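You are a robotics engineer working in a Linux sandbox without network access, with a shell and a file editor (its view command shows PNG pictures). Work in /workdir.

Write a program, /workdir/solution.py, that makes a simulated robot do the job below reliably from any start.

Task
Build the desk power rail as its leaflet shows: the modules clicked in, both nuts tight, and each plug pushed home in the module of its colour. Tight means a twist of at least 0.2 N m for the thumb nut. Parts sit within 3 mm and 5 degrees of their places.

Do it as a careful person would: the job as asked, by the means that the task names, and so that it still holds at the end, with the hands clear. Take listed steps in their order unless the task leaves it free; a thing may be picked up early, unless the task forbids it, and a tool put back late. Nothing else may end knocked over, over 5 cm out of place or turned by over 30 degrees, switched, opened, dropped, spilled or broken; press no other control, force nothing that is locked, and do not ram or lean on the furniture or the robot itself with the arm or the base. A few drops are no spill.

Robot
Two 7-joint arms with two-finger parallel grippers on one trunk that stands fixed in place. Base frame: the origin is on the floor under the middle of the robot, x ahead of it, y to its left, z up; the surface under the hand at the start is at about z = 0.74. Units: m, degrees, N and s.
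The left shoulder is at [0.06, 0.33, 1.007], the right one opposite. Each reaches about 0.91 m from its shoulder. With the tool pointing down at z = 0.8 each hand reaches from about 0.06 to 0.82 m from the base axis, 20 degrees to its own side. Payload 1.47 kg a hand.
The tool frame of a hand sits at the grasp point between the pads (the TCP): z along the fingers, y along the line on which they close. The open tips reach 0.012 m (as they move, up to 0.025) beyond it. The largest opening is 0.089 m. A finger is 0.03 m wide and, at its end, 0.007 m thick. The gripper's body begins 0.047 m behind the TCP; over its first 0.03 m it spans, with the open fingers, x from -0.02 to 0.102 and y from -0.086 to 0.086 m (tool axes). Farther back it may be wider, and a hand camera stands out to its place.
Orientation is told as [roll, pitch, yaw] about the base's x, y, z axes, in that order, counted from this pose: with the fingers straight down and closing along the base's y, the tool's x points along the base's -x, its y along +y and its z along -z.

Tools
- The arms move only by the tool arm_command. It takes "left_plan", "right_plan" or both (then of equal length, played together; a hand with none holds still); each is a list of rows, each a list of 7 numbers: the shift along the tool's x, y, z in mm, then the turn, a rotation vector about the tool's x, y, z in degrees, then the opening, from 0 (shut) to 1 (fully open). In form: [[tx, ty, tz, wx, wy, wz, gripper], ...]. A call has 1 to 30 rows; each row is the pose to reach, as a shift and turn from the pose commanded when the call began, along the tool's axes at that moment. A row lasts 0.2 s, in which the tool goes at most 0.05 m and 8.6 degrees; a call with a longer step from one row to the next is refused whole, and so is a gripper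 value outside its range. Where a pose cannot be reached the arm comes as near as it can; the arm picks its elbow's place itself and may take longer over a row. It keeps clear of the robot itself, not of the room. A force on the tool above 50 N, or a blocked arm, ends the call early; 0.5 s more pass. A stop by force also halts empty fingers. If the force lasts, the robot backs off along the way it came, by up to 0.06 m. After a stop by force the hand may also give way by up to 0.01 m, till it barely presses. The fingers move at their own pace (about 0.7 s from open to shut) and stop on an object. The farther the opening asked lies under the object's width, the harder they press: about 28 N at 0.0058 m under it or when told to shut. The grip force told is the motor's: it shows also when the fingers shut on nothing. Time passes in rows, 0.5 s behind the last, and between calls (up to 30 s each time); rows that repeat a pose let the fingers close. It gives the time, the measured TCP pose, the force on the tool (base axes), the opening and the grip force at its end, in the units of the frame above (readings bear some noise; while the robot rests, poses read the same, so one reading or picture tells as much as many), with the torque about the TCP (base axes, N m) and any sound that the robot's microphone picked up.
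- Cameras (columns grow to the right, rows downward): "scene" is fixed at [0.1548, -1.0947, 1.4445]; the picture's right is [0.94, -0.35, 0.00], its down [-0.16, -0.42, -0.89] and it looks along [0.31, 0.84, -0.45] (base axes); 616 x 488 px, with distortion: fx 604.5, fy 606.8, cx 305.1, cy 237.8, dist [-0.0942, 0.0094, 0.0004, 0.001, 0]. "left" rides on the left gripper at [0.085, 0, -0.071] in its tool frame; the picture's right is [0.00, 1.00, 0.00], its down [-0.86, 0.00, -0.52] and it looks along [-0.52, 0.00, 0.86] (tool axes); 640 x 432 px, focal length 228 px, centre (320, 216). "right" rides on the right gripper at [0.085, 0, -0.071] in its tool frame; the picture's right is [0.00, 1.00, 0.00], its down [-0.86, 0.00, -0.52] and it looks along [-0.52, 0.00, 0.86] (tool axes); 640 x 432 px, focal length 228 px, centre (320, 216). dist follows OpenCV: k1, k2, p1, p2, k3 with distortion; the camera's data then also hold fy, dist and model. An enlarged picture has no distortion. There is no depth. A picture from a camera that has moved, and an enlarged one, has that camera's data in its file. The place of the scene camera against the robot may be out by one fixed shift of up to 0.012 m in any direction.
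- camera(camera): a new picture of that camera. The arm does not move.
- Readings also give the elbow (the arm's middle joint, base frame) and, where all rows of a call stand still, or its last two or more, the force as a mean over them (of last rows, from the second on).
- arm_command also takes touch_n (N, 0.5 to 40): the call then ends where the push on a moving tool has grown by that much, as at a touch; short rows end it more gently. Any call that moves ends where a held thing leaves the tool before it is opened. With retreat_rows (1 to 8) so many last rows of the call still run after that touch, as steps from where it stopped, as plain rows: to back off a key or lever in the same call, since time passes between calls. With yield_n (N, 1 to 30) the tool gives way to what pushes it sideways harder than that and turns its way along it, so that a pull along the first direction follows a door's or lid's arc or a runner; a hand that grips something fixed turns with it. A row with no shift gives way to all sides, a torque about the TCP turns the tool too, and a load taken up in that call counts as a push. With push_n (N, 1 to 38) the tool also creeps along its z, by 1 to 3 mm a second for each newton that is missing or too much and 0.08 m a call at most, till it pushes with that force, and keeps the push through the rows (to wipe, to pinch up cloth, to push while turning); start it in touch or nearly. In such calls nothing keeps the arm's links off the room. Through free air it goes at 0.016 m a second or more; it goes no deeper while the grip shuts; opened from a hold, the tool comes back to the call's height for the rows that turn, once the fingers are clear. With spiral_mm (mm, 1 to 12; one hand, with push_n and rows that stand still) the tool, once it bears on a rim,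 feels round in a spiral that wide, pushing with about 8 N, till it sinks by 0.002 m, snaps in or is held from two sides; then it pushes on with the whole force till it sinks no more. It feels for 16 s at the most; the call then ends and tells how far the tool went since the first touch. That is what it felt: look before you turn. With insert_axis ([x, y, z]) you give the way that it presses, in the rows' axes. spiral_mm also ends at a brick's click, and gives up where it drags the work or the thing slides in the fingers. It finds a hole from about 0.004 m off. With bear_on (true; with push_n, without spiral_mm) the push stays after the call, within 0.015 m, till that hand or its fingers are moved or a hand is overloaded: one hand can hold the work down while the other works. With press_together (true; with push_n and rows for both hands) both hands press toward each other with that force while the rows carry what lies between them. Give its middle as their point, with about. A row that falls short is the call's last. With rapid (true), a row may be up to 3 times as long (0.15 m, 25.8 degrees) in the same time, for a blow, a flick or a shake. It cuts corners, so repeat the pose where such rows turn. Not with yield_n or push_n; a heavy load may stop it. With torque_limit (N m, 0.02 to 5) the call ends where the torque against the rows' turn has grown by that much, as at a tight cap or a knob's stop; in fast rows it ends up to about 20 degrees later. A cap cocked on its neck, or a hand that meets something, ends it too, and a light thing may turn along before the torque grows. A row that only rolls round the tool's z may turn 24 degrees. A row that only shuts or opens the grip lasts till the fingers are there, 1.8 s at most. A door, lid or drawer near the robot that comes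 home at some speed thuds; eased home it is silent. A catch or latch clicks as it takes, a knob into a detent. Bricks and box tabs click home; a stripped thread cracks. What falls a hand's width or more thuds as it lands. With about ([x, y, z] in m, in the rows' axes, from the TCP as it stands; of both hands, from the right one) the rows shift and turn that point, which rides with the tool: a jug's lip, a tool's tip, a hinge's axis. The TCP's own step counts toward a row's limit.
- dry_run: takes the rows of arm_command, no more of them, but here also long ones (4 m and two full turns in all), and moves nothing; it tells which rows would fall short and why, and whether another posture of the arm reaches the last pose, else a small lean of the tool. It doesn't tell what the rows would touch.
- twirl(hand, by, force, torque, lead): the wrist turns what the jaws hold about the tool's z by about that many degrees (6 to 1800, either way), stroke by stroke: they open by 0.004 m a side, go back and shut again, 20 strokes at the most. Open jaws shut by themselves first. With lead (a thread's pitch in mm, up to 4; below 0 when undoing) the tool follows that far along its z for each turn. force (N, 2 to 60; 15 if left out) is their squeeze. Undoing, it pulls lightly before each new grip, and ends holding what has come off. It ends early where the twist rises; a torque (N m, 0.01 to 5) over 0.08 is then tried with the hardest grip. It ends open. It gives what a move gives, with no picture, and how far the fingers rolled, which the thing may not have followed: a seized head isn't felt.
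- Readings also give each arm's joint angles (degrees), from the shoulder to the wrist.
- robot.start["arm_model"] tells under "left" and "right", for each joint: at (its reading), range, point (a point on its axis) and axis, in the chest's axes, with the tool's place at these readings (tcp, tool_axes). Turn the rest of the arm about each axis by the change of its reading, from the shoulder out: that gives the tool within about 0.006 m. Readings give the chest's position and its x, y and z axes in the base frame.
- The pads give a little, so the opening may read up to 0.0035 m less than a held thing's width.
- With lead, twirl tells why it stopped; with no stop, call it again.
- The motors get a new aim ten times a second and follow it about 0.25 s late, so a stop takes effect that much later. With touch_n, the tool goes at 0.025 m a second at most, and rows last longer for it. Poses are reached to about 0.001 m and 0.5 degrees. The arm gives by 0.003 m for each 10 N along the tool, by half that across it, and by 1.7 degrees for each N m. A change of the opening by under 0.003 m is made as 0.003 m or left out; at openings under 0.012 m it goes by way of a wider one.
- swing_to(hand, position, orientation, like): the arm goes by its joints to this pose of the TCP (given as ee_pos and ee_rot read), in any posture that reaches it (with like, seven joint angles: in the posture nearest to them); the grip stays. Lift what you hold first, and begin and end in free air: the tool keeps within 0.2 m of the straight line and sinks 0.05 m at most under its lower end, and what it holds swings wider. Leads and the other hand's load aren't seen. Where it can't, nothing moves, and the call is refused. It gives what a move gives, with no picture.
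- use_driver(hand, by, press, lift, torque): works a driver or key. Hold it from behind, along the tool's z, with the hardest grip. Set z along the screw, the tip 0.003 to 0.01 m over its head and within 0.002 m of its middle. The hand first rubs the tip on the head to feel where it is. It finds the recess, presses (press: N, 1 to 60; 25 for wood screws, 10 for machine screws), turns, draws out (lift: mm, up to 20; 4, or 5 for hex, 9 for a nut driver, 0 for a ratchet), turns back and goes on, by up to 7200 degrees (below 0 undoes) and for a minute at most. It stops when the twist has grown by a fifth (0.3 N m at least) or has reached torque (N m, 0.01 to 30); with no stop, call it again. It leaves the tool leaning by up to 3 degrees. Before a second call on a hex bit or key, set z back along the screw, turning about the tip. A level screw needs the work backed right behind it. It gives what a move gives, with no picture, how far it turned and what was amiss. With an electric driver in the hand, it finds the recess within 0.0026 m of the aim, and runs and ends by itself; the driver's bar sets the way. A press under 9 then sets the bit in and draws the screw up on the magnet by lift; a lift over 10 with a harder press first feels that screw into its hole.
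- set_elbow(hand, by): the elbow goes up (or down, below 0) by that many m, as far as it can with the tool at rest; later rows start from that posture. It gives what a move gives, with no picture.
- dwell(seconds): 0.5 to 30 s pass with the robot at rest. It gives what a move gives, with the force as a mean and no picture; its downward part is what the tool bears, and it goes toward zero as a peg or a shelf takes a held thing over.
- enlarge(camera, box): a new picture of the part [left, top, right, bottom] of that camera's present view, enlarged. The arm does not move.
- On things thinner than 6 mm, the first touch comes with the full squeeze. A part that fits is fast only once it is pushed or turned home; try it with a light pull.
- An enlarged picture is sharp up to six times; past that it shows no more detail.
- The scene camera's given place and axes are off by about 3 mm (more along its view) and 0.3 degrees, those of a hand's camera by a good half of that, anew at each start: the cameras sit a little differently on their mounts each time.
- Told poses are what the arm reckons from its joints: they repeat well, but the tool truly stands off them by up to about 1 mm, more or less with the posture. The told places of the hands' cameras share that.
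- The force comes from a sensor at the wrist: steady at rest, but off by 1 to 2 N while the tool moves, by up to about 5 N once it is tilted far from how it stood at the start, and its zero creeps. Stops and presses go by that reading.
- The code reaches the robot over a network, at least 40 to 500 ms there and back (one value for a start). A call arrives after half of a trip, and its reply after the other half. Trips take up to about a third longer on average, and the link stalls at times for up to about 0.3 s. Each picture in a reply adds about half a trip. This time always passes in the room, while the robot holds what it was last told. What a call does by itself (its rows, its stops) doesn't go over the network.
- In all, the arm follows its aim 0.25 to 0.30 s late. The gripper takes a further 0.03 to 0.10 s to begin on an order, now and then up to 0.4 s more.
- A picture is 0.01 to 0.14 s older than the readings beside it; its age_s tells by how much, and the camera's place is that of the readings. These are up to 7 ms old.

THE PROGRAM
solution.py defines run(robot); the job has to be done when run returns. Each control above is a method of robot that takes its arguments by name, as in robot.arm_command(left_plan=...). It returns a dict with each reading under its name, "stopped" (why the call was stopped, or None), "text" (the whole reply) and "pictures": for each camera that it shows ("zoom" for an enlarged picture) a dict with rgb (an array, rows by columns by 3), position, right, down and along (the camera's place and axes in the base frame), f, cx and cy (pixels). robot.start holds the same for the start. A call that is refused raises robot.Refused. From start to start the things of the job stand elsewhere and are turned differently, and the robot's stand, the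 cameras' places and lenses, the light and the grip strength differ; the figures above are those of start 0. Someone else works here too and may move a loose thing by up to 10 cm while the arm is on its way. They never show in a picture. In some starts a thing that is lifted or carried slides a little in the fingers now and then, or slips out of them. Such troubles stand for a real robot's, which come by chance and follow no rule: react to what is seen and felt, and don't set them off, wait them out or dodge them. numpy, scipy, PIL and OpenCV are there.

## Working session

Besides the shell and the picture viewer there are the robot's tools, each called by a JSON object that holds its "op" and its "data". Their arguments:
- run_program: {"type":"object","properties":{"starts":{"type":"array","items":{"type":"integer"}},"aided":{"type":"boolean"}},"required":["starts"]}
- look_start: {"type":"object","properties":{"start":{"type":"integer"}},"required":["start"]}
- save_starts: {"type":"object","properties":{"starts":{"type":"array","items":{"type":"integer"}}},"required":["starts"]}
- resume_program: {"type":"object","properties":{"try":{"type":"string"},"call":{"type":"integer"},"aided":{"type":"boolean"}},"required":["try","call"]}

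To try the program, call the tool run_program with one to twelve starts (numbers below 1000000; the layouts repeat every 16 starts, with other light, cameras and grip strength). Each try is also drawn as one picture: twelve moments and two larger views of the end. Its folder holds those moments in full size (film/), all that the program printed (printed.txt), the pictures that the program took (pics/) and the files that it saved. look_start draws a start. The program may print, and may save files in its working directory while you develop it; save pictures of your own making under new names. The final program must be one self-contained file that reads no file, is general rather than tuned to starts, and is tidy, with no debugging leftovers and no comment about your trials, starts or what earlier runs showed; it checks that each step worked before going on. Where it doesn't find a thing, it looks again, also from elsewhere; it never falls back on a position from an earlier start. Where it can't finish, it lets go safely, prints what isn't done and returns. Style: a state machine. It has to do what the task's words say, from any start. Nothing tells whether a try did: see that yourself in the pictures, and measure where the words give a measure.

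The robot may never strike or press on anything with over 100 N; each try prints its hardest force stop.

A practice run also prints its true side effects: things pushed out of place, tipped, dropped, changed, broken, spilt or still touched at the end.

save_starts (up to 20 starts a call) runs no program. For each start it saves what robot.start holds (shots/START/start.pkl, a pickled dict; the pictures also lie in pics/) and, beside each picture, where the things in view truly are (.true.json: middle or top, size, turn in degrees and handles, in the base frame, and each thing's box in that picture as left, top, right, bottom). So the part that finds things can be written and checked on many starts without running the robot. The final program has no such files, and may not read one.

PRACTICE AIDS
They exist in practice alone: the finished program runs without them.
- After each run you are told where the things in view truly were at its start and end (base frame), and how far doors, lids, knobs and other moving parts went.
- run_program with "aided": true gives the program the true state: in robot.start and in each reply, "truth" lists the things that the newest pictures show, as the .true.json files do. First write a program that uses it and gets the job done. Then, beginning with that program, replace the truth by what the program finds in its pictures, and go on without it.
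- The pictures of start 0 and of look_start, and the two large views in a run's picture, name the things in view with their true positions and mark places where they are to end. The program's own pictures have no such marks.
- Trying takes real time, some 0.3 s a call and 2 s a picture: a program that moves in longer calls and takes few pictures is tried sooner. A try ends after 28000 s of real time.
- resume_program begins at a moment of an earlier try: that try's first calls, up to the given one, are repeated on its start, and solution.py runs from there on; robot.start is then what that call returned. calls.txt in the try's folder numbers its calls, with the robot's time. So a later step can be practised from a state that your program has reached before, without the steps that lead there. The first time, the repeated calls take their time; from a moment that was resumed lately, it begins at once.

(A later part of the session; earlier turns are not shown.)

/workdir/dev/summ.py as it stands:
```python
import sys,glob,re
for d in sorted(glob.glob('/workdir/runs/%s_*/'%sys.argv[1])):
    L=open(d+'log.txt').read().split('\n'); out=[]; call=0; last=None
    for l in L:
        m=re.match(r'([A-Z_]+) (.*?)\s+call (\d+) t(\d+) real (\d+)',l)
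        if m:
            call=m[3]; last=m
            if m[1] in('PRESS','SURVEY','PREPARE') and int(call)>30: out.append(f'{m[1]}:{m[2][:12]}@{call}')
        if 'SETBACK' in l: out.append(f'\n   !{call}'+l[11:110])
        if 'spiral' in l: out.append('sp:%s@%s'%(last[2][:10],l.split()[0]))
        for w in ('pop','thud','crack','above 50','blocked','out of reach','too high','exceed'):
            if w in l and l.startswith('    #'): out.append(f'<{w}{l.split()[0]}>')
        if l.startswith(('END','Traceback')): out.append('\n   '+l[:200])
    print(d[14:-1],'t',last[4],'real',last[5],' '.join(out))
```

{"op": "run_program", "data": {"starts": [55,56,58,59,60,62,63], "aided": true}}

```text
start 55: the program ran to its end; ended at 2486 s after 963 calls; force stops 0; side effects: none; picture: runs/015_start55/film.png
truly, at the start (base frame, m): end block middle [0.696, -0.059, 0.769], turned 53.0 degrees; end block middle [0.709, 0.113, 0.769], turned 142.0 degrees; rail fascia middle [0.625, 0.115, 0.763], turned -90.0 degrees; switch module middle [0.43, 0.293, 0.764], turned 176.0 degrees; white socket module middle [0.716, 0.489, 0.772], turned 20.0 degrees; white socket module middle [0.571, 0.482, 0.772], turned 54.0 degrees; red socket module middle [0.465, 0.37, 0.772], turned 133.0 degrees; blank module middle [0.577, -0.156, 0.769], turned 124.0 degrees; usb module middle [0.6, -0.195, 0.772], turned -90.0 degrees; phone module middle [0.703, -0.251, 0.769], turned 162.0 degrees; network module middle [0.428, -0.239, 0.751], turned 59.0 degrees; audio module middle [0.495, -0.146, 0.769], turned 144.0 degrees; video module middle [0.532, -0.312, 0.754], turned -32.0 degrees; thumb nut middle [0.606, -0.314, 0.747], turned -107.0 degrees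; thumb nut middle [0.548, -0.234, 0.765], turned 3.0 degrees; red charger middle [0.71, 0.415, 0.787], turned -90.0 degrees
truly, at the end (base frame, m): end block middle [0.529, -0.066, 0.774], turned -90.0 degrees; end block middle [0.53, 0.296, 0.774], turned 90.0 degrees; rail fascia middle [0.53, 0.116, 0.782], turned -90.0 degrees; switch module middle [0.53, 0.253, 0.779], turned 90.0 degrees; white socket module middle [0.53, 0.208, 0.777], turned -90.0 degrees; white socket module middle [0.53, 0.162, 0.777], turned -90.0 degrees; red socket module middle [0.529, 0.115, 0.777], turned -90.0 degrees; blank module middle [0.529, 0.081, 0.777], turned 90.0 degrees; usb module middle [0.529, 0.058, 0.777], turned -90.0 degrees; phone module middle [0.529, 0.035, 0.777], turned -90.0 degrees; network module middle [0.529, 0.012, 0.777], turned -90.0 degrees; audio module middle [0.529, -0.011, 0.777], turned -90.0 degrees; video module middle [0.529, -0.034, 0.777], turned -89.0 degrees; thumb nut middle [0.529, -0.065, 0.795], turned 98.0 degrees; thumb nut middle [0.53, 0.297, 0.795], turned 112.0 degrees; red charger middle [0.53, 0.115, 0.8], turned -90.0 degrees
The power rail is built.

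start 56: the program ran to its end; ended at 2070 s after 798 calls; force stops 0; side effects: none; picture: runs/015_start56/film.png
truly, at the start (base frame, m): end block middle [0.738, -0.055, 0.769], turned 39.0 degrees; end block middle [0.723, 0.043, 0.769], turned -5.0 degrees; rail fascia middle [0.625, 0.115, 0.763], turned -90.0 degrees; switch module middle [0.6, 0.455, 0.774], turned 54.0 degrees; white socket module middle [0.7, 0.495, 0.772], turned 5.0 degrees; white socket module middle [0.458, 0.305, 0.772], turned 13.0 degrees; red socket module middle [0.466, 0.486, 0.772], turned 71.0 degrees; blank module middle [0.44, -0.167, 0.762], turned 180.0 degrees; usb module middle [0.395, -0.261, 0.751], turned 158.0 degrees; phone module middle [0.757, -0.217, 0.769], turned 15.0 degrees; network module middle [0.515, -0.19, 0.769], turned 162.0 degrees; audio module middle [0.625, -0.195, 0.769], turned -94.0 degrees; video module middle [0.51, -0.25, 0.772], turned -90.0 degrees; thumb nut middle [0.656, -0.258, 0.765], turned 39.0 degrees; thumb nut middle [0.688, -0.188, 0.765], turned 125.0 degrees; red charger middle [0.71, 0.415, 0.787], turned -90.0 degrees
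truly, at the end (base frame, m): end block middle [0.529, -0.067, 0.774], turned 90.0 degrees; end block middle [0.529, 0.295, 0.774], turned -90.0 degrees; rail fascia middle [0.529, 0.115, 0.782], turned -90.0 degrees; switch module middle [0.53, 0.252, 0.779], turned 90.0 degrees; white socket module middle [0.53, 0.206, 0.777], turned -90.0 degrees; white socket module middle [0.53, 0.16, 0.777], turned -90.0 degrees; red socket module middle [0.53, 0.114, 0.777], turned -90.0 degrees; blank module middle [0.529, 0.08, 0.777], turned 90.0 degrees; usb module middle [0.529, 0.057, 0.777], turned -90.0 degrees; phone module middle [0.529, 0.034, 0.777], turned -90.0 degrees; network module middle [0.529, 0.011, 0.777], turned -90.0 degrees; audio module middle [0.529, -0.012, 0.777], turned -90.0 degrees; video module middle [0.529, -0.035, 0.777], turned -90.0 degrees; thumb nut middle [0.529, -0.066, 0.795], turned 144.0 degrees; thumb nut middle [0.53, 0.296, 0.795], turned -134.0 degrees; red charger middle [0.529, 0.114, 0.8], turned -90.0 degrees
The power rail is built.

start 58: the program ran to its end; ended at 2487 s after 967 calls; force stops 0; side effects: none; picture: runs/015_start58/film.png
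truly, at the start (base frame, m): end block middle [0.598, -0.226, 0.769], turned -99.0 degrees; end block middle [0.766, -0.07, 0.769], turned 73.0 degrees; rail fascia middle [0.675, 0.015, 0.763], turned -90.0 degrees; switch module middle [0.763, 0.074, 0.774], turned 136.0 degrees; white socket module middle [0.484, 0.322, 0.763], turned 79.0 degrees; white socket module middle [0.747, 0.401, 0.772], turned 50.0 degrees; red socket module middle [0.51, 0.24, 0.772], turned 114.0 degrees; blank module middle [0.656, -0.35, 0.769], turned 126.0 degrees; usb module middle [0.468, -0.357, 0.751], turned -156.0 degrees; phone module middle [0.751, -0.427, 0.751], turned -97.0 degrees; network module middle [0.579, -0.364, 0.769], turned -95.0 degrees; audio module middle [0.512, -0.307, 0.769], turned -165.0 degrees; video module middle [0.585, -0.283, 0.769], turned 106.0 degrees; thumb nut middle [0.666, -0.281, 0.765], turned 51.0 degrees; thumb nut middle [0.808, -0.262, 0.765], turned 38.0 degrees; red charger middle [0.76, 0.315, 0.787], turned -90.0 degrees
truly, at the end (base frame, m): end block middle [0.581, -0.167, 0.774], turned -90.0 degrees; end block middle [0.581, 0.196, 0.774], turned 90.0 degrees; rail fascia middle [0.58, 0.016, 0.782], turned -90.0 degrees; switch module middle [0.581, 0.153, 0.779], turned 90.0 degrees; white socket module middle [0.581, 0.06, 0.777], turned 90.0 degrees; white socket module middle [0.581, 0.107, 0.777], turned 90.0 degrees; red socket module middle [0.581, 0.014, 0.777], turned -90.0 degrees; blank module middle [0.581, -0.02, 0.777], turned -90.0 degrees; usb module middle [0.581, -0.043, 0.777], turned -90.0 degrees; phone module middle [0.581, -0.066, 0.777], turned -90.0 degrees; network module middle [0.581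, -0.089, 0.777], turned -90.0 degrees; audio module middle [0.581, -0.112, 0.777], turned -90.0 degrees; video module middle [0.581, -0.135, 0.777], turned -90.0 degrees; thumb nut middle [0.581, -0.166, 0.795], turned 154.0 degrees; thumb nut middle [0.581, 0.196, 0.795], turned 46.0 degrees; orange usb stick middle [0.581, -0.043, 0.8], turned -90.0 degrees
The power rail is built.

start 59: the program ran to its end; ended at 2458 s after 890 calls; force stops 0; side effects: none; picture: runs/015_start59/film.png
truly, at the start (base frame, m): end block middle [0.751, -0.09, 0.769], turned -166.0 degrees; end block middle [0.705, -0.145, 0.769], turned -90.0 degrees; rail fascia middle [0.625, 0.065, 0.763], turned -90.0 degrees; switch module middle [0.625, 0.302, 0.774], turned -1.0 degrees; white socket module middle [0.469, 0.425, 0.772], turned 38.0 degrees; white socket module middle [0.617, 0.486, 0.763], turned -98.0 degrees; red socket module middle [0.707, 0.136, 0.772], turned 54.0 degrees; blank module middle [0.689, -0.212, 0.769], turned 125.0 degrees; usb module middle [0.535, -0.227, 0.769], turned -41.0 degrees; phone module middle [0.589, -0.311, 0.769], turned -128.0 degrees; network module middle [0.408, -0.277, 0.754], turned -152.0 degrees; audio module middle [0.691, -0.357, 0.754], turned -108.0 degrees; video module middle [0.674, -0.262, 0.769], turned -104.0 degrees; thumb nut middle [0.465, -0.192, 0.765], turned -164.0 degrees; thumb nut middle [0.738, -0.272, 0.765], turned -35.0 degrees; red charger middle [0.71, 0.365, 0.787], turned -90.0 degrees
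truly, at the end (base frame, m): end block middle [0.529, -0.116, 0.774], turned 90.0 degrees; rail fascia middle [0.529, 0.065, 0.782], turned -90.0 degrees; switch module middle [0.529, 0.203, 0.779], turned -90.0 degrees; white socket module middle [0.529, 0.111, 0.777], turned -90.0 degrees; white socket module middle [0.529, 0.157, 0.777], turned -90.0 degrees; red socket module middle [0.529, 0.065, 0.777], turned -90.0 degrees; blank module middle [0.529, 0.03, 0.777], turned -90.0 degrees; usb module middle [0.529, 0.008, 0.777], turned -90.0 degrees; phone module middle [0.529, -0.015, 0.777], turned -90.0 degrees; network module middle [0.529, -0.038, 0.777], turned -90.0 degrees; audio module middle [0.529, -0.062, 0.777], turned -90.0 degrees; video module middle [0.529, -0.084, 0.777], turned -90.0 degrees; thumb nut middle [0.529, 0.246, 0.795], turned -56.0 degrees; thumb nut middle [0.529, -0.116, 0.795], turned 73.0 degrees; red charger middle [0.529, 0.065, 0.8], turned -90.0 degrees; orange usb stick middle [0.529, 0.008, 0.8], turned -90.0 degrees
The power rail is built.

start 60: the program ran to its end; ended at 611 s after 225 calls; force stops 0; side effects: none; picture: runs/015_start60/film.png
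truly, at the start (base frame, m): end block middle [0.727, -0.116, 0.769], turned 44.0 degrees; end block middle [0.75, 0.006, 0.769], turned -89.0 degrees; rail fascia middle [0.625, 0.015, 0.763], turned -90.0 degrees; switch module middle [0.437, 0.308, 0.767], turned 120.0 degrees; white socket module middle [0.54, 0.275, 0.772], turned 12.0 degrees; white socket module middle [0.578, 0.361, 0.772], turned -107.0 degrees; red socket module middle [0.685, 0.382, 0.772], turned -22.0 degrees; blank module middle [0.474, -0.408, 0.754], turned -106.0 degrees; usb module middle [0.767, -0.32, 0.769], turned -2.0 degrees; phone module middle [0.639, -0.371, 0.769], turned -91.0 degrees; network module middle [0.475, -0.244, 0.769], turned -168.0 degrees; audio module middle [0.652, -0.245, 0.769], turned 17.0 degrees; video module middle [0.563, -0.344, 0.769], turned -139.0 degrees; thumb nut middle [0.589, -0.25, 0.765], turned -100.0 degrees; thumb nut middle [0.769, -0.385, 0.752], turned -12.0 degrees; red charger middle [0.71, 0.315, 0.787], turned -90.0 degrees
truly, at the end (base frame, m): end block middle [0.727, -0.116, 0.769], turned 44.0 degrees; end block middle [0.75, 0.006, 0.769], turned -89.0 degrees; rail fascia middle [0.625, 0.015, 0.763], turned -90.0 degrees; switch module middle [0.53, 0.153, 0.779], turned -90.0 degrees; white socket module middle [0.54, 0.275, 0.772], turned 12.0 degrees; white socket module middle [0.578, 0.361, 0.772], turned -107.0 degrees; red socket module middle [0.685, 0.382, 0.772], turned -22.0 degrees; blank module middle [0.474, -0.408, 0.754], turned -106.0 degrees; usb module middle [0.767, -0.32, 0.769], turned -2.0 degrees; phone module middle [0.639, -0.371, 0.769], turned -91.0 degrees; network module middle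 [0.475, -0.244, 0.769], turned -168.0 degrees; audio module middle [0.652, -0.245, 0.769], turned 15.0 degrees; video module middle [0.563, -0.344, 0.769], turned -139.0 degrees; thumb nut middle [0.589, -0.25, 0.765], turned -100.0 degrees; thumb nut middle [0.769, -0.385, 0.752], turned -12.0 degrees; red charger middle [0.71, 0.315, 0.787], turned -90.0 degrees
Not done (could not take the part: the first white socket module has moved): first white socket module, second white socket module, red socket module, blank module, usb module, phone module, network module, audio module, video module, first end block, second end block, fascia, first thumb nut, second thumb nut, red charger, usb stick, network tester, video stick.

start 62: the program ran to its end; ended at 3790 s after 1403 calls; force stops 0; side effects: none; picture: runs/015_start62/film.png
truly, at the start (base frame, m): end block middle [0.693, -0.139, 0.769], turned 151.0 degrees; end block middle [0.698, -0.039, 0.769], turned -46.0 degrees; rail fascia middle [0.625, 0.015, 0.763], turned -90.0 degrees; switch module middle [0.389, 0.307, 0.756], turned 79.0 degrees; white socket module middle [0.469, 0.376, 0.772], turned -55.0 degrees; white socket module middle [0.622, 0.351, 0.772], turned 59.0 degrees; red socket module middle [0.441, 0.177, 0.766], turned -29.0 degrees; blank module middle [0.596, -0.373, 0.769], turned -89.0 degrees; usb module middle [0.62, -0.296, 0.769], turned 132.0 degrees; phone module middle [0.758, -0.312, 0.769], turned -15.0 degrees; network module middle [0.671, -0.321, 0.769], turned -180.0 degrees; audio module middle [0.712, -0.407, 0.754], turned -51.0 degrees; video module middle [0.464, -0.405, 0.754], turned -79.0 degrees; thumb nut middle [0.684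, -0.244, 0.765], turned 54.0 degrees; thumb nut middle [0.563, -0.277, 0.765], turned 149.0 degrees; red charger middle [0.71, 0.315, 0.787], turned -90.0 degrees
truly, at the end (base frame, m): end block middle [0.531, -0.166, 0.774], turned 90.0 degrees; rail fascia middle [0.531, 0.014, 0.782], turned -90.0 degrees; switch module middle [0.531, 0.152, 0.779], turned -90.0 degrees; white socket module middle [0.531, 0.106, 0.777], turned 90.0 degrees; white socket module middle [0.531, 0.06, 0.777], turned -90.0 degrees; red socket module middle [0.531, 0.014, 0.777], turned -90.0 degrees; blank module middle [0.531, -0.02, 0.777], turned 90.0 degrees; usb module middle [0.531, -0.043, 0.777], turned -90.0 degrees; phone module middle [0.531, -0.066, 0.777], turned -90.0 degrees; network module middle [0.531, -0.089, 0.777], turned -90.0 degrees; audio module middle [0.531, -0.112, 0.777], turned -90.0 degrees; video module middle [0.531, -0.135, 0.777], turned -90.0 degrees; thumb nut middle [0.531, 0.196, 0.795], turned -19.0 degrees; thumb nut middle [0.531, -0.166, 0.795], turned -112.0 degrees; red charger middle [0.531, 0.014, 0.8], turned -90.0 degrees; orange usb stick middle [0.532, -0.043, 0.8], turned -90.0 degrees
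Not done (the video stick could not be brought to its place): video stick.

start 63: the program ran to its end; ended at 1884 s after 790 calls; force stops 0; side effects: none; picture: runs/015_start63/film.png
truly, at the start (base frame, m): end block middle [0.741, -0.015, 0.769], turned -158.0 degrees; end block middle [0.746, 0.053, 0.769], turned 53.0 degrees; rail fascia middle [0.625, 0.065, 0.763], turned -90.0 degrees; switch module middle [0.613, 0.492, 0.764], turned -89.0 degrees; white socket module middle [0.474, 0.431, 0.772], turned 161.0 degrees; white socket module middle [0.515, 0.347, 0.772], turned -92.0 degrees; red socket module middle [0.691, 0.141, 0.772], turned 98.0 degrees; blank module middle [0.428, -0.242, 0.751], turned -33.0 degrees; usb module middle [0.6, -0.245, 0.772], turned -90.0 degrees; phone module middle [0.765, -0.307, 0.769], turned -73.0 degrees; network module middle [0.53, -0.22, 0.769], turned 143.0 degrees; audio module middle [0.657, -0.225, 0.769], turned 18.0 degrees; video module middle [0.51, -0.3, 0.772], turned -90.0 degrees; thumb nut middle [0.585, -0.302, 0.765], turned -130.0 degrees; thumb nut middle [0.667, -0.304, 0.765], turned -51.0 degrees; red charger middle [0.71, 0.365, 0.787], turned -90.0 degrees
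truly, at the end (base frame, m): end block middle [0.53, -0.116, 0.774], turned -90.0 degrees; end block middle [0.529, 0.246, 0.774], turned 90.0 degrees; rail fascia middle [0.529, 0.065, 0.782], turned -90.0 degrees; switch module middle [0.529, 0.203, 0.779], turned 90.0 degrees; white socket module middle [0.529, 0.157, 0.777], turned -90.0 degrees; white socket module middle [0.529, 0.111, 0.777], turned 90.0 degrees; red socket module middle [0.529, 0.065, 0.777], turned -89.0 degrees; blank module middle [0.529, 0.03, 0.777], turned 90.0 degrees; usb module middle [0.529, 0.008, 0.777], turned -90.0 degrees; phone module middle [0.529, -0.015, 0.777], turned -90.0 degrees; network module middle [0.529, -0.039, 0.777], turned -90.0 degrees; audio module middle [0.529, -0.062, 0.777], turned -90.0 degrees; video module middle [0.529, -0.085, 0.777], turned -90.0 degrees; thumb nut middle [0.529, 0.246, 0.795], turned -21.0 degrees; thumb nut middle [0.529, -0.116, 0.795], turned 52.0 degrees; orange usb stick middle [0.529, 0.008, 0.8], turned -90.0 degrees
The power rail is built.
```

```bash
cd /workdir; cat src/j_job.py
```

```text
# ------------------------------------------------------------ the state machine

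SETBACKS_PER_PART, MOVES_PER_PART, TRIES_PER_MOVE = 10, 14, 4
SQUEEZE, NUT_TORQUE, PUSHES = 8 * MM, 0.3, (15, 22, 28, 33, 38, 38)
SNAPPING = ("module", "plug")


class State(enum.Enum):
    PREPARE = "park the arms and calibrate the hand cameras"
    FIND_RAIL = "find the rail"
    SURVEY = "look over the bench for the loose parts"
    CHOOSE = "take up the leaflet's next step"
    LOCATE = "look closely at the part"
    PLAN = "choose a grasp and where the part goes"
    PICK = "take the part"
    SET_DOWN = "set the part on the table for a better grasp"
    ALIGN = "line the part up over its seat"
    INSERT = "put the part in"
    PRESS = "press the part home with the finger tips"
    TIGHTEN = "screw a nut tight"
    VERIFY = "see that the part sits in its place"
    RECOVER = "free the hand after a setback"
    FINISH = "clear the hands and report"
    DONE = "done"


class Job:
    """Builds the rail; each state is the method of its name and returns the next state."""

    def __init__(self, robot):
        self.link, self.bench = Link(robot), Bench()
        self.arms = [Arm(self.link, side) for side in HANDS]
        self.planner = Planner(self.bench, self.arms)
        self.arm, self.part, self.move = self.arms[0], None, None
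        self.bench_changed = False
        self.setbacks = self.moves = self.tries = self.presses = 0
        self.bias, self.seat, self.trouble = 0.0, None, None

    def run(self, state=State.PREPARE):
        while state is not State.DONE:
            try:
                state = getattr(self, state.name.lower())()
            except Setback as setback:
                self.trouble = f"could not {state.value}: {setback}"
                self.setbacks += 1
                self.planner.whim = min(0.3 * (self.setbacks - 1), 1.2)
                state = State.RECOVER if self.setbacks < SETBACKS_PER_PART + 4 else State.FINISH

    # Helpers of the states

    def travel(self, arm, goal, gap=None):
        """Bring an arm's tool to a pose, with the other arm parked, and there have this opening."""
        if arm is not self.arm:
            self.travel(self.arm, self.arm.home)
            self.arm = arm
        if gap is not None:
            arm.opening = min(arm.opening, gap)
        load = self.move if arm.holding else None
        rows = None if arm.awry and not load else self.planner.route(arm, goal, load)
        if rows is None:
            arm.withdraw(max(0.96 - arm.aim[2, 3], 0.01) * Z)
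            arm.withdraw(min(0.5 - arm.aim[0, 3], -0.01) * X)
            arm.swing(arm.home)
            rows = self.planner.route(arm, goal, load)
        if rows is None:
            raise Setback("there is no way to the pose")
        arm.arrive(rows)
        if gap is not None:
            arm.set_opening(gap)

    def jitter(self):
        """A level shift that makes a second look differ from the first."""
        return 0.06 * (self.planner.vary(3) - self.planner.whim / 2) * [1, 1, 0]

    def look_from(self, arm, eye, yaw):
        """Bring an arm's camera as near to a place as it reaches, with the hand turned about this way."""
        eye, tools, costs = eye + self.jitter(), [], []
        inward = unit((arm.chain.shoulder - eye) * [1, 1, 0])
        for extra, back in itertools.product((0, 15, -15, 30, -30), (0, 0.04, 0.08, 0.12)):
            R = hand_down(yaw + extra, 15)
            tools.append(pose(eye + back * inward - R @ arm.mount[:3, 3], R))
            costs.append(abs(extra) / 25 + 12 * back)
        self.travel(arm, tools[np.argmin(self.planner.strain(arm, np.array(tools), 0) + costs)], FULL_GAP)

    def look_at(self, places):
        """Two close pictures of each place."""
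        pictures = []
        for place in places:
            arm, tools = self.planner.viewpoints(place)
            for tool in tools:
                self.travel(arm, tool, FULL_GAP)
                pictures.append(arm.close_up(place, 0.16))
        return pictures

    def look_at_part(self, part, T):
        ends = (-0.16, 0.16) if part.kind == "fascia" else (0,)
        return self.look_at([apply(T, part.shape.middle + end * X) for end in ends])

    def gripping(self):
        return abs(self.arm.gap - self.move.width) < 4 * MM

    def see_load(self, also=None):
        """Measure anew how the part sits in the fingers, in a picture that may also show a place."""
        arm, part = self.arm, self.move.part
        middle = apply(arm.tool @ inverse(self.move.hold), part.shape.middle)
        if part.kind == "fascia":
            picture = arm.picture()
        else:
            picture = arm.close_up(middle if also is None else 0.6 * middle + 0.4 * also, 0.06 + 1.6 * part.shape.radius)
        if not self.gripping():
            raise Dropped("the part slipped from the fingers")
        score, T = held_pose(part, self.move.hold, picture)
        if score > 0.2:
            self.move = self.move._replace(hold=inverse(T) @ picture.tool)
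        return score > 0.2, picture

    def let_go(self):
        """Open the fingers a little and draw them off the part."""
        arm = self.arm
        arm.holding, self.move.part.delivered = False, self.move.final
        arm.set_opening(self.move.width + (8 if self.move.final else 12) * MM)
        arm.withdraw(HOVER * way_out(arm.aim))

    def height_over_seat(self):
        return ((self.arm.tool @ inverse(self.move.hold))[2, 3] - self.seat[2, 3]) / MM

    def inside(self, height):
        """Whether the part has found its way in, at this height (mm) over its seat."""
        return height + self.part.shape.bounds[0, 2] / MM < FITTINGS[self.part.kind].inside

    def snapped(self):
        """Whether the part has been heard to snap in since it was taken up."""
        self.part.fast |= self.link.snapped and self.part.kind in SNAPPING
        return self.part.fast

    def sink(self):
        """Lower the part until it bears on something; tells whether it has found its way in."""
        for _ in range(3):
            self.arm.feel(-(self.height_over_seat() + 1.5) * MM * Z, 5)
            if self.inside(self.height_over_seat()):
                return True
            self.arm.push(8)
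            if self.arm.force[2] > 6:
                break
        return self.inside(self.height_over_seat())

    def find_way_in(self):
        """Lower the part, feeling round if it bears on a rim; a plug's short pin is always felt in."""
        arm, kind, hold = self.arm, self.part.kind, self.move.hold
        found = self.sink() and kind != "plug"
        for width in () if kind == "module" else (2.5, 5):
            if not found:
                held = arm.spiral(width)
                arm.play(arm.path(pose((arm.tool @ inverse(hold))[:3, 3], self.seat[:3, :3]) @ hold))
                found = self.inside(self.height_over_seat() + (-2.5 if held else 3)) if kind == "plug" else self.sink()
        return found

    def push_home(self, aside=0.0, floor=0.0):
        """Nudge the part (mm) along the rail, then push ever harder till it snaps or the tool is under the floor."""
        self.arm.push(6, aside * MM * self.bench.rail[:3, 0])
        for force in PUSHES:
            self.arm.push(force)
            if force > 20 and (self.snapped() or self.arm.tool[2, 3] < floor):
                break
        self.arm.unload()

    def back_out(self, bias):
        """Lift the part off its seat, to be lined up anew and this much (mm) farther along the rail."""
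        self.arm.unload()
        self.tries, self.bias = self.tries + 1, self.bias + bias
        if self.tries >= TRIES_PER_MOVE:
            raise Setback(f"the {self.part.name} does not go in")
        if self.part.kind == "plug" and not self.part.sure_of_way:
            self.move = self.move._replace(hold=HALF_TURN @ self.move.hold)
        rise = FITTINGS[self.part.kind].entry + 16 - self.height_over_seat()
        self.arm.play(self.arm.path(shifted(self.arm.aim, rise * MM * Z), step=8 * MM))
        return State.ALIGN

    def screw_down(self, nut, degrees):
        """Turn a nut that sits on its stud until it is tight; tells whether it is."""
        tips = np.append(nut.pose[:2, 3], self.bench.seat(nut)[2, 3] + 9 * MM)
        arm, tool = self.planner.upright(tips, 37 * MM, range(0, 360, 45), self.arm)
        self.travel(arm, shifted(tool, 25 * MM * Z), 37 * MM)
        if arm.feel(-25 * MM * Z, 6):
            raise Setback("the fingers met something beside the nut")
        for _ in range(6):
            tight = arm.twirl(degrees, lead=1.0, torque=NUT_TORQUE)
            level = pose(tool[:3, 3], align(arm.aim[:3, 2], -Z) @ arm.aim[:3, :3])
            arm.set_opening(37 * MM)
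            arm.line(shifted(level, HOVER * Z if tight else 0))
            if tight:
                return True
        raise Setback("the nut does not come tight")

    # The states

    def prepare(self):
        for arm in self.arms:
            arm.swing(arm.home)
        for arm in self.arms:
            for x, y in ((0.32, 0.10), (0.30, 0.25), (0.34, 0.0)):
                self.travel(arm, pose([x, arm.sign * y, 0.86], hand_down(180, 10)), FULL_GAP)
                if arm.calibrate():
                    break
        return State.FIND_RAIL

    def find_rail(self):
        for x, y in ((0.55, 0), (0.55, -0.15), (0.55, 0.15), (0.48, 0)):
            self.look_from(self.arms[y <= 0], np.array([x, y, 1.15]), 180)
            score, rail = find_rail(self.arm.picture())
            if score > 0.25:
                self.bench.rail = rail
                pictures = self.look_at(apply(rail, [[0.13, 0, 0.01], [-0.13, 0, 0.01]]))
                rail, score = fit(NESTED_RAIL, rail, pictures, WIDE + WIDE[2:] + FINE, (20, 20, 10, 0.05, 0.05, 5))
                self.bench.rail = rail if score > 0.3 else None
                if score > 0.3:
                    return State.SURVEY
        raise Setback("the rail is not to be seen")

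    def survey(self):
        bench, pictures = self.bench, []
        for arm in sorted(self.arms, key=lambda arm: arm is not self.arm):
            views = []
            for out in (0.07, 0.21, 0.35, 0.48):
                eye = np.array([0.59, bench.rail[1, 3] + arm.sign * out, 1.1])
                self.look_from(arm, eye, -90 * arm.sign)
                views.append(arm.picture((320, 135), 1.6))
            if not arm.balance.any():
                arm.balance[:] = bench.white_balance(views)
            pictures += views
        for part in bench.parts:
            if part.delivered:
                continue
            if part.kind == "fascia":
                near = bench.rail @ pose([0, 0.1, 0]) if part.pose is None else part.pose
                score, T = bench.find_fascia(pictures, near)
                part.pose = T if score > 0.2 else None
            elif part.pose is not None and not bench.still_there(part, pictures):
                part.forget()
            if part.kind == "plug" and part.pose is None:
                part.pose = bench.in_holder(part, pictures)
        bench.find_missing(pictures)
        self.bench_changed = False
        return State.CHOOSE

    def choose(self):
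        waiting = [part for part in self.bench.parts if not part.placed]
        if not waiting:
            return State.FINISH
        part = waiting[0]
        if part is not self.part:
            self.part, self.planner.whim, self.link.snapped = part, 0.0, False
            self.setbacks = self.moves = self.presses = 0
        if part.delivered:
            return State.VERIFY
        twins = [twin for twin in waiting if twin.looks == part.looks and twin.pose is not None]
        if not twins:
            self.bench_changed = True
            raise Setback(f"the {part.name} is not to be seen")
        if part.pose is None or not self.moves:
            twin = min(twins, key=lambda twin: (twin.middle - self.bench.rail[:3, 3]) @ self.bench.rail[:3, 0])
            part.pose, twin.pose, part.last_seen, twin.last_seen = twin.pose, part.pose, twin.last_seen, part.last_seen
        return State.LOCATE

    def locate(self):
        bench, part = self.bench, self.part
        pictures, place = self.look_at_part(part, part.pose), part.middle
        if part.kind == "fascia":
            T, score = fit(FASCIA, part.pose, pictures, WIDE + FINE, screens=bench.screens(place, part, span=0.3))
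            seen, rail = bench.sight_rail(bench.rail[:3, 3], pictures, [(FASCIA, T)], reach=0.25)
            T = bench.rail @ inverse(rail) @ T if seen > 0.25 else T
        else:
            T = bench.in_holder(part, pictures) if part.kind == "plug" else None
            part.sure_of_way = T is not None
            score, T = (1.0, T) if T is not None else bench.examine(part, place, pictures)
        if score < max(0.27 - 0.02 * self.setbacks, 0.19):
            bench.decoys.append((part.looks, place))
            part.forget()
            self.bench_changed = True
            raise Setback(f"the {part.name} is not where it was seen")
        if part.label:
            labelled = right_way_round(part, T, pictures)
            part.sure_of_way, T = labelled is not None, T if labelled is None else labelled
        elif part.kind == "plug":
            T = min(T, T @ HALF_TURN, key=lambda way: apart(way, part.pose)[1])
        part.pose = tidy(part, T)
        for other in self.neighbours(part):
            score, T = bench.examine(other, other.middle, pictures, reach=8 * MM, good=0.4)
            if score > 0.4:
                other.pose = tidy(other, T)
        return State.PLAN

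    def neighbours(self, part):
        """The loose parts that lie close enough to get in the fingers' way, the nearest first."""
        loose = [other for other in self.bench.parts if other is not part and other.pose is not None
                 and not other.placed and other.kind not in ("plug", "fascia")]
        ranked = sorted(((np.linalg.norm(other.middle - part.middle), other) for other in loose), key=first)
        return [other for distance, other in ranked if distance < 75 * MM]

    def plan(self):
        self.moves += 1
        if self.moves > MOVES_PER_PART:
            self.trouble = f"the {self.part.name} could not be brought to its place"
            return State.FINISH
        self.move = self.planner.next_move(self.part, self.part.sure_of_way or not self.part.label)
        for other in self.neighbours(self.part):
            self.move = self.move or self.planner.next_move(other, False)
        if self.move is None:
            raise Setback(f"there is no room to grasp the {self.part.name}")
        return State.PICK

    def pick(self):
        part, arm, hold, width, opening = self.move[:5]
        grasp = part.pose @ hold
        self.travel(arm, shifted(grasp, HOVER * way_out(grasp)), opening)
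        picture = arm.picture() if part.kind == "fascia" else arm.close_up(part.middle, 0.11)
        score, T = pose_under_hand(part, picture, self.bench.screens(part.middle, part, span=part.shape.radius + 0.06))
        if score < 0.2 or apart(T, part.pose)[0] > 5 * MM:
            raise Setback(f"the {part.name} has moved")
        part.pose, grasp = T, T @ hold
        arm.line(shifted(grasp, 25 * MM * way_out(grasp)))
        if arm.feel(grasp[:3, 3] - arm.aim[:3, 3], 5) and apart(arm.tool, grasp)[0] > 2.5 * MM:
            self.bench_changed = self.setbacks > 0
            raise Setback("the fingers met something")
        self.move = self.move._replace(hold=pose((inverse(T) @ arm.tool)[:3, 3], hold[:3, :3]))
        arm.set_opening(width - SQUEEZE)
        if not self.gripping():
            arm.set_opening(max(opening, arm.gap + 6 * MM))
            raise Setback(f"the fingers missed the {part.name}")
        arm.holding, self.tries, self.bias = True, 0, 0.5 * (part.kind == "module")
        self.move = self.move._replace(hold=centred(self.move.hold, hold))
        arm.play(arm.path(shifted(arm.aim, 22 * MM * Z), step=8 * MM))
        return State.ALIGN if self.move.final else State.SET_DOWN

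    def set_down(self):
        arm, part = self.arm, self.move.part
        self.travel(arm, shifted(self.move.goal @ self.move.hold, 25 * MM * Z))
        self.see_load()
        drop = part.shape.lowest(arm.tool @ inverse(self.move.hold)) - part.shape.lowest(self.move.goal)
        arm.feel(-(drop + 6 * MM) * Z, 3)
        if not self.gripping():
            raise Dropped("the part slipped from the fingers")
        part.pose = lying_flat(part.shape, arm.tool @ inverse(self.move.hold), [part.shape.lowest(self.move.goal)])
        self.let_go()
        return State.SURVEY if self.bench_changed else State.CHOOSE

    def align(self):
        arm, part, bench = self.arm, self.part, self.bench
        fitting, goal = FITTINGS[part.kind], self.move.goal
        self.travel(arm, shifted(goal @ self.move.hold, (fitting.entry + 16) * MM * Z))
        for height in (fitting.entry + 4, fitting.entry):
            seen, picture = self.see_load(goal[:3, 3])
            load = picture.tool @ inverse(self.move.hold)
            score, rail = bench.sight_rail(goal[:3, 3], [picture], [(part.shape, load)], 0.01 if part.kind == "fascia" else 2.0)
            if not seen or score < 0.15:
                raise Setback("the part or its seat is not to be made out")
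            seat = rail @ inverse(bench.rail) @ goal
            if part.kind == "nut":
                seat = pose(seat[:3, 3], align(load[:3, 2], Z) @ load[:3, :3])
            tool = shifted(seat, self.bias * MM * rail[:3, 0]) @ self.move.hold
            if bench.room(part).clearance(hand_boxes(self.move.width), [bench.rail @ inverse(rail) @ tool])[0] < -0.5 * MM:
                raise Setback("the part has shifted too far in the fingers")
            arm.line(shifted(tool, height * MM * Z))
        self.seat = seat
        return State.INSERT

    def insert(self):
        arm, part, hold = self.arm, self.part, self.move.hold
        if not self.find_way_in():
            return self.back_out(1.0 * (part.kind == "module"))
        home = (self.seat @ hold)[2, 3]
        if part.kind == "module":
            self.push_home(-self.bias - 0.4, home + 2.5 * MM)
            if not self.snapped() and self.height_over_seat() < 2.5:
                self.push_home(-3.5, home + 2.5 * MM)
            if not self.snapped() and self.height_over_seat() > 6:
                return self.back_out(0.0)
        elif part.kind == "plug":
            self.push_home(floor=home - 2 * MM)
        else:
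            arm.unload()
        part.pose = arm.tool @ inverse(hold)
        self.let_go()
        return State.TIGHTEN if part.kind == "nut" else State.VERIFY

    def press(self):
        part = self.part
        self.presses += 1
        along, _, height = apply(inverse(self.bench.seat(part)), part.pose[:3, 3]) / MM
        on_ridge = part.kind == "module" and not part.fast and height < 3
        wide = part.kind == "module" and part.shape.bounds[1, 0] > 20 * MM
        top = apply(part.pose, [0, 0, part.shape.boxes[:2 if part.kind == "module" else 1, 1, 2].max()])
        arm, tool = self.planner.upright(top, 28 * MM * wide, (90, -90), self.arm)
        self.travel(arm, shifted(tool, 15 * MM * Z), 28 * MM * wide)
        if arm.feel(-19 * MM * Z):
            arm.push(6)
            self.push_home(on_ridge * (3.5 if along < -1 else -3.5))
        arm.withdraw(HOVER * Z)
        return State.VERIFY

    def tighten(self):
        self.presses += 1
        self.part.fast = self.screw_down(self.part, 1800)
        for nut in self.bench.parts:
            if nut.kind == "nut" and nut.placed:
                self.screw_down(nut, 180)
        return State.VERIFY

    def verify(self):
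        bench, part = self.bench, self.part
        offset = bench.offset_from_seat(part, self.look_at_part(part, bench.seat(part)))
        seat, fast, pressed_twice = bench.seat(part), self.snapped(), self.presses > 1
        shift, tilt, height = (np.inf,) * 3 if offset is None else \
            (np.linalg.norm(offset[:2, 3]) / MM, angle(offset[:3, 2], Z), offset[2, 3] / MM)
        straight = shift < 2.8 and tilt < 4.5
        home = straight and height < FITTINGS[part.kind].home
        if fast:
            part.placed = home or offset is None or pressed_twice
        elif part.kind in SNAPPING:
            part.placed = pressed_twice and home and height < 0.8
        else:
            part.placed = home and part.kind != "nut"
        if part.placed:
            part.pose = pose([*part.pose[:2, 3], seat[2, 3]], seat[:3, :3]) if part.kind == "nut" else seat
            return State.SURVEY if self.bench_changed else State.CHOOSE
        part.pose = seat if offset is None else seat @ offset
        if part.kind == "nut" and (fast or straight and self.inside(height)):
            return State.TIGHTEN
        if part.kind in SNAPPING and (fast or shift < 4.5 and tilt < 9 and self.inside(height) and not pressed_twice):
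            return State.PRESS
        if part.kind == "plug" and pressed_twice and not part.sure_of_way:
            part.pose = part.pose @ HALF_TURN
        part.delivered, self.presses = False, 0
        if offset is None and part.kind != "fascia":
            part.forget()
        return State.SURVEY if offset is None else State.LOCATE

    def recover(self):
        arm, move = self.arm, self.move
        arm.aim = pose(arm.tool[:3, 3], arm.aim[:3, :3]) if apart(arm.tool, arm.aim)[1] < 2 else arm.tool
        if arm.holding and not self.gripping():
            part = move.part
            part.pose, arm.holding, self.bench_changed = arm.tool @ inverse(move.hold), False, True
            part.delivered = move.final and np.linalg.norm((part.pose - move.goal)[:2, 3]) < 10 * MM
            if not part.delivered and part.kind != "fascia":
                part.forget()
        elif arm.holding and move.final and self.snapped():
            self.let_go()
        elif arm.holding:
            arm.withdraw(30 * MM * Z)
            self.see_load()
            move = self.planner.put_away(self.move) if self.setbacks < SETBACKS_PER_PART + 2 else None
            if move is None:
                return State.FINISH
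            self.move = move
            return State.SET_DOWN
        if arm.aim[2, 3] < 0.95:
            arm.withdraw(HOVER * way_out(arm.aim))
        if self.setbacks >= SETBACKS_PER_PART:
            return State.FINISH
        if self.bench.rail is None:
            return State.PREPARE
        return State.SURVEY if self.part is None or self.bench_changed and not self.part.delivered else State.CHOOSE

    def finish(self):
        try:
            if self.arm.holding:
                self.arm.feel(-0.2 * Z)
                self.let_go()
            self.travel(self.arm, self.arm.home)
        except Setback as setback:
            print(f"The hand could not be parked: {setback}")
        missing = [part.name for part in self.bench.parts if not part.placed]
        print(f"Not done ({self.trouble}): {', '.join(missing)}." if missing else "The power rail is built.")
        return State.DONE


def centred(hold, planned):
    """A hold after the closing fingers have brought the part to their middle."""
    closing = planned[:3, 1]
    return shifted(hold, closing * (closing @ (planned - hold)[:3, 3]))


def run(robot):
    Job(robot).run()
```

```bash
cd /workdir; python3 dev/summ.py 015 | cut -c1-220
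```

```text
015_start55 t 2480 real 3440 
   !96 PICK second white socket module the second white socket module has moved 
   !99 LOCATE second white socket module the second white socket module is not where it was seen SURVEY:second white@105 
   !136 ALIGN second white socket module the part slipped from the fingers SURVEY:second white@138 sp:second end@#576 sp:red charge@#768 sp:usb stick@#798 sp:network te@#828 sp:video stic@#858 sp:video stic@#860 sp:video
   !897 INSERT video stick the video stick does not go in sp:video stic@#933 PRESS:video stick@948 
   END could not put the part in: the video stick does not go in []
015_start56 t 2064 real 2817 
   !42 PICK switch module the switch module has moved 
   !45 LOCATE switch module the switch module is not where it was seen SURVEY:switch modul@51 sp:red charge@#689 sp:usb stick@#720 sp:usb stick@#722 sp:network te@#753 sp:video stic@#783 
   END could not look closely at the part: the switch module is not where it was seen []
015_start58 t 2482 real 3725 PRESS:network modu@380 PRESS:video module@489 
   !596 PICK first thumb nut the fingers missed the first thumb nut 
   !603 LOCATE first thumb nut the first thumb nut is not where it was seen SURVEY:first thumb @609 sp:red charge@#751 sp:usb stick@#781 sp:usb stick@#783 sp:usb stick@#795 sp:usb stick@#797 sp:network te@#831 sp:video s
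   !903 INSERT video stick the video stick does not go in sp:video stic@#937 sp:video stic@#939 sp:video stic@#951 sp:video stic@#953 
   END could not put the part in: the video stick does not go in []
015_start59 t 2452 real 3223 sp:red charge@#741 sp:usb stick@#771 sp:network te@#800 sp:video stic@#832 sp:video stic@#834 sp:video stic@#846 sp:video stic@#848 sp:video stic@#859 PRESS:video stick@876 
   END None []
015_start60 t 606 real 668 
   !43 PICK switch module the switch module has moved 
   !46 LOCATE switch module the switch module is not where it was seen SURVEY:switch modul@52 
   !107 PICK first white socket module the fingers missed the first white socket module 
   !122 PICK first white socket module the fingers missed the first white socket module 
   !134 PICK first white socket module the fingers missed the first white socket module 
   !146 PICK first white socket module the fingers missed the first white socket module 
   !158 PICK first white socket module the fingers missed the first white socket module 
   !173 PICK first white socket module the fingers missed the first white socket module 
   !185 PICK first white socket module the fingers missed the first white socket module 
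   !197 PICK first white socket module the fingers missed the first white socket module 
   !209 PICK first white socket module the first white socket module has moved 
   !221 PICK first white socket module the first white socket module has moved 
   END could not take the part: the first white socket module has moved ['first white socket module', 'second white socket module', 'red socket module', 'blank module', 'usb module', 'phone module', 'net
015_start62 t 3784 real 5305 
   !37 LOCATE switch module no view of the place is in reach 
   !37 LOCATE switch module no view of the place is in reach 
   !37 LOCATE switch module no view of the place is in reach 
   !37 LOCATE switch module no view of the place is in reach 
   !144 LOCATE red socket module the red socket module is not where it was seen SURVEY:red socket m@149 PRESS:audio module@448 sp:second end@#589 sp:red charge@#737 sp:usb stick@#768 sp:usb stick@#770 sp:network te@#805 
   !996 ALIGN video stick the part has shifted too far in the fingers sp:video stic@#1032 sp:video stic@#1034 SURVEY:video stick@1050 sp:video stic@#1087 sp:video stic@#1089 
   !1092 ALIGN video stick the part slipped from the fingers SURVEY:video stick@1094 sp:video stic@#1168 sp:video stic@#1170 
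   !1173 ALIGN video stick the part has shifted too far in the fingers sp:video stic@#1209 sp:video stic@#1211 sp:video stic@#1225 sp:video stic@#1227 sp:video stic@#1239 SURVEY:video stick@1256 sp:video stic@#1311 SURVE
   !1397 PLAN video stick there is no room to grasp the video stick 
   END the video stick could not be brought to its place ['video stick']
015_start63 t 1879 real 2513 
   !97 PICK first white socket module the first white socket module has moved 
   !100 LOCATE first white socket module the first white socket module is not where it was seen SURVEY:first white @106 sp:red charge@#684 sp:usb stick@#715 sp:network te@#744 sp:video stic@#776 
   END could not look closely at the part: the first white socket module is not where it was seen []
```

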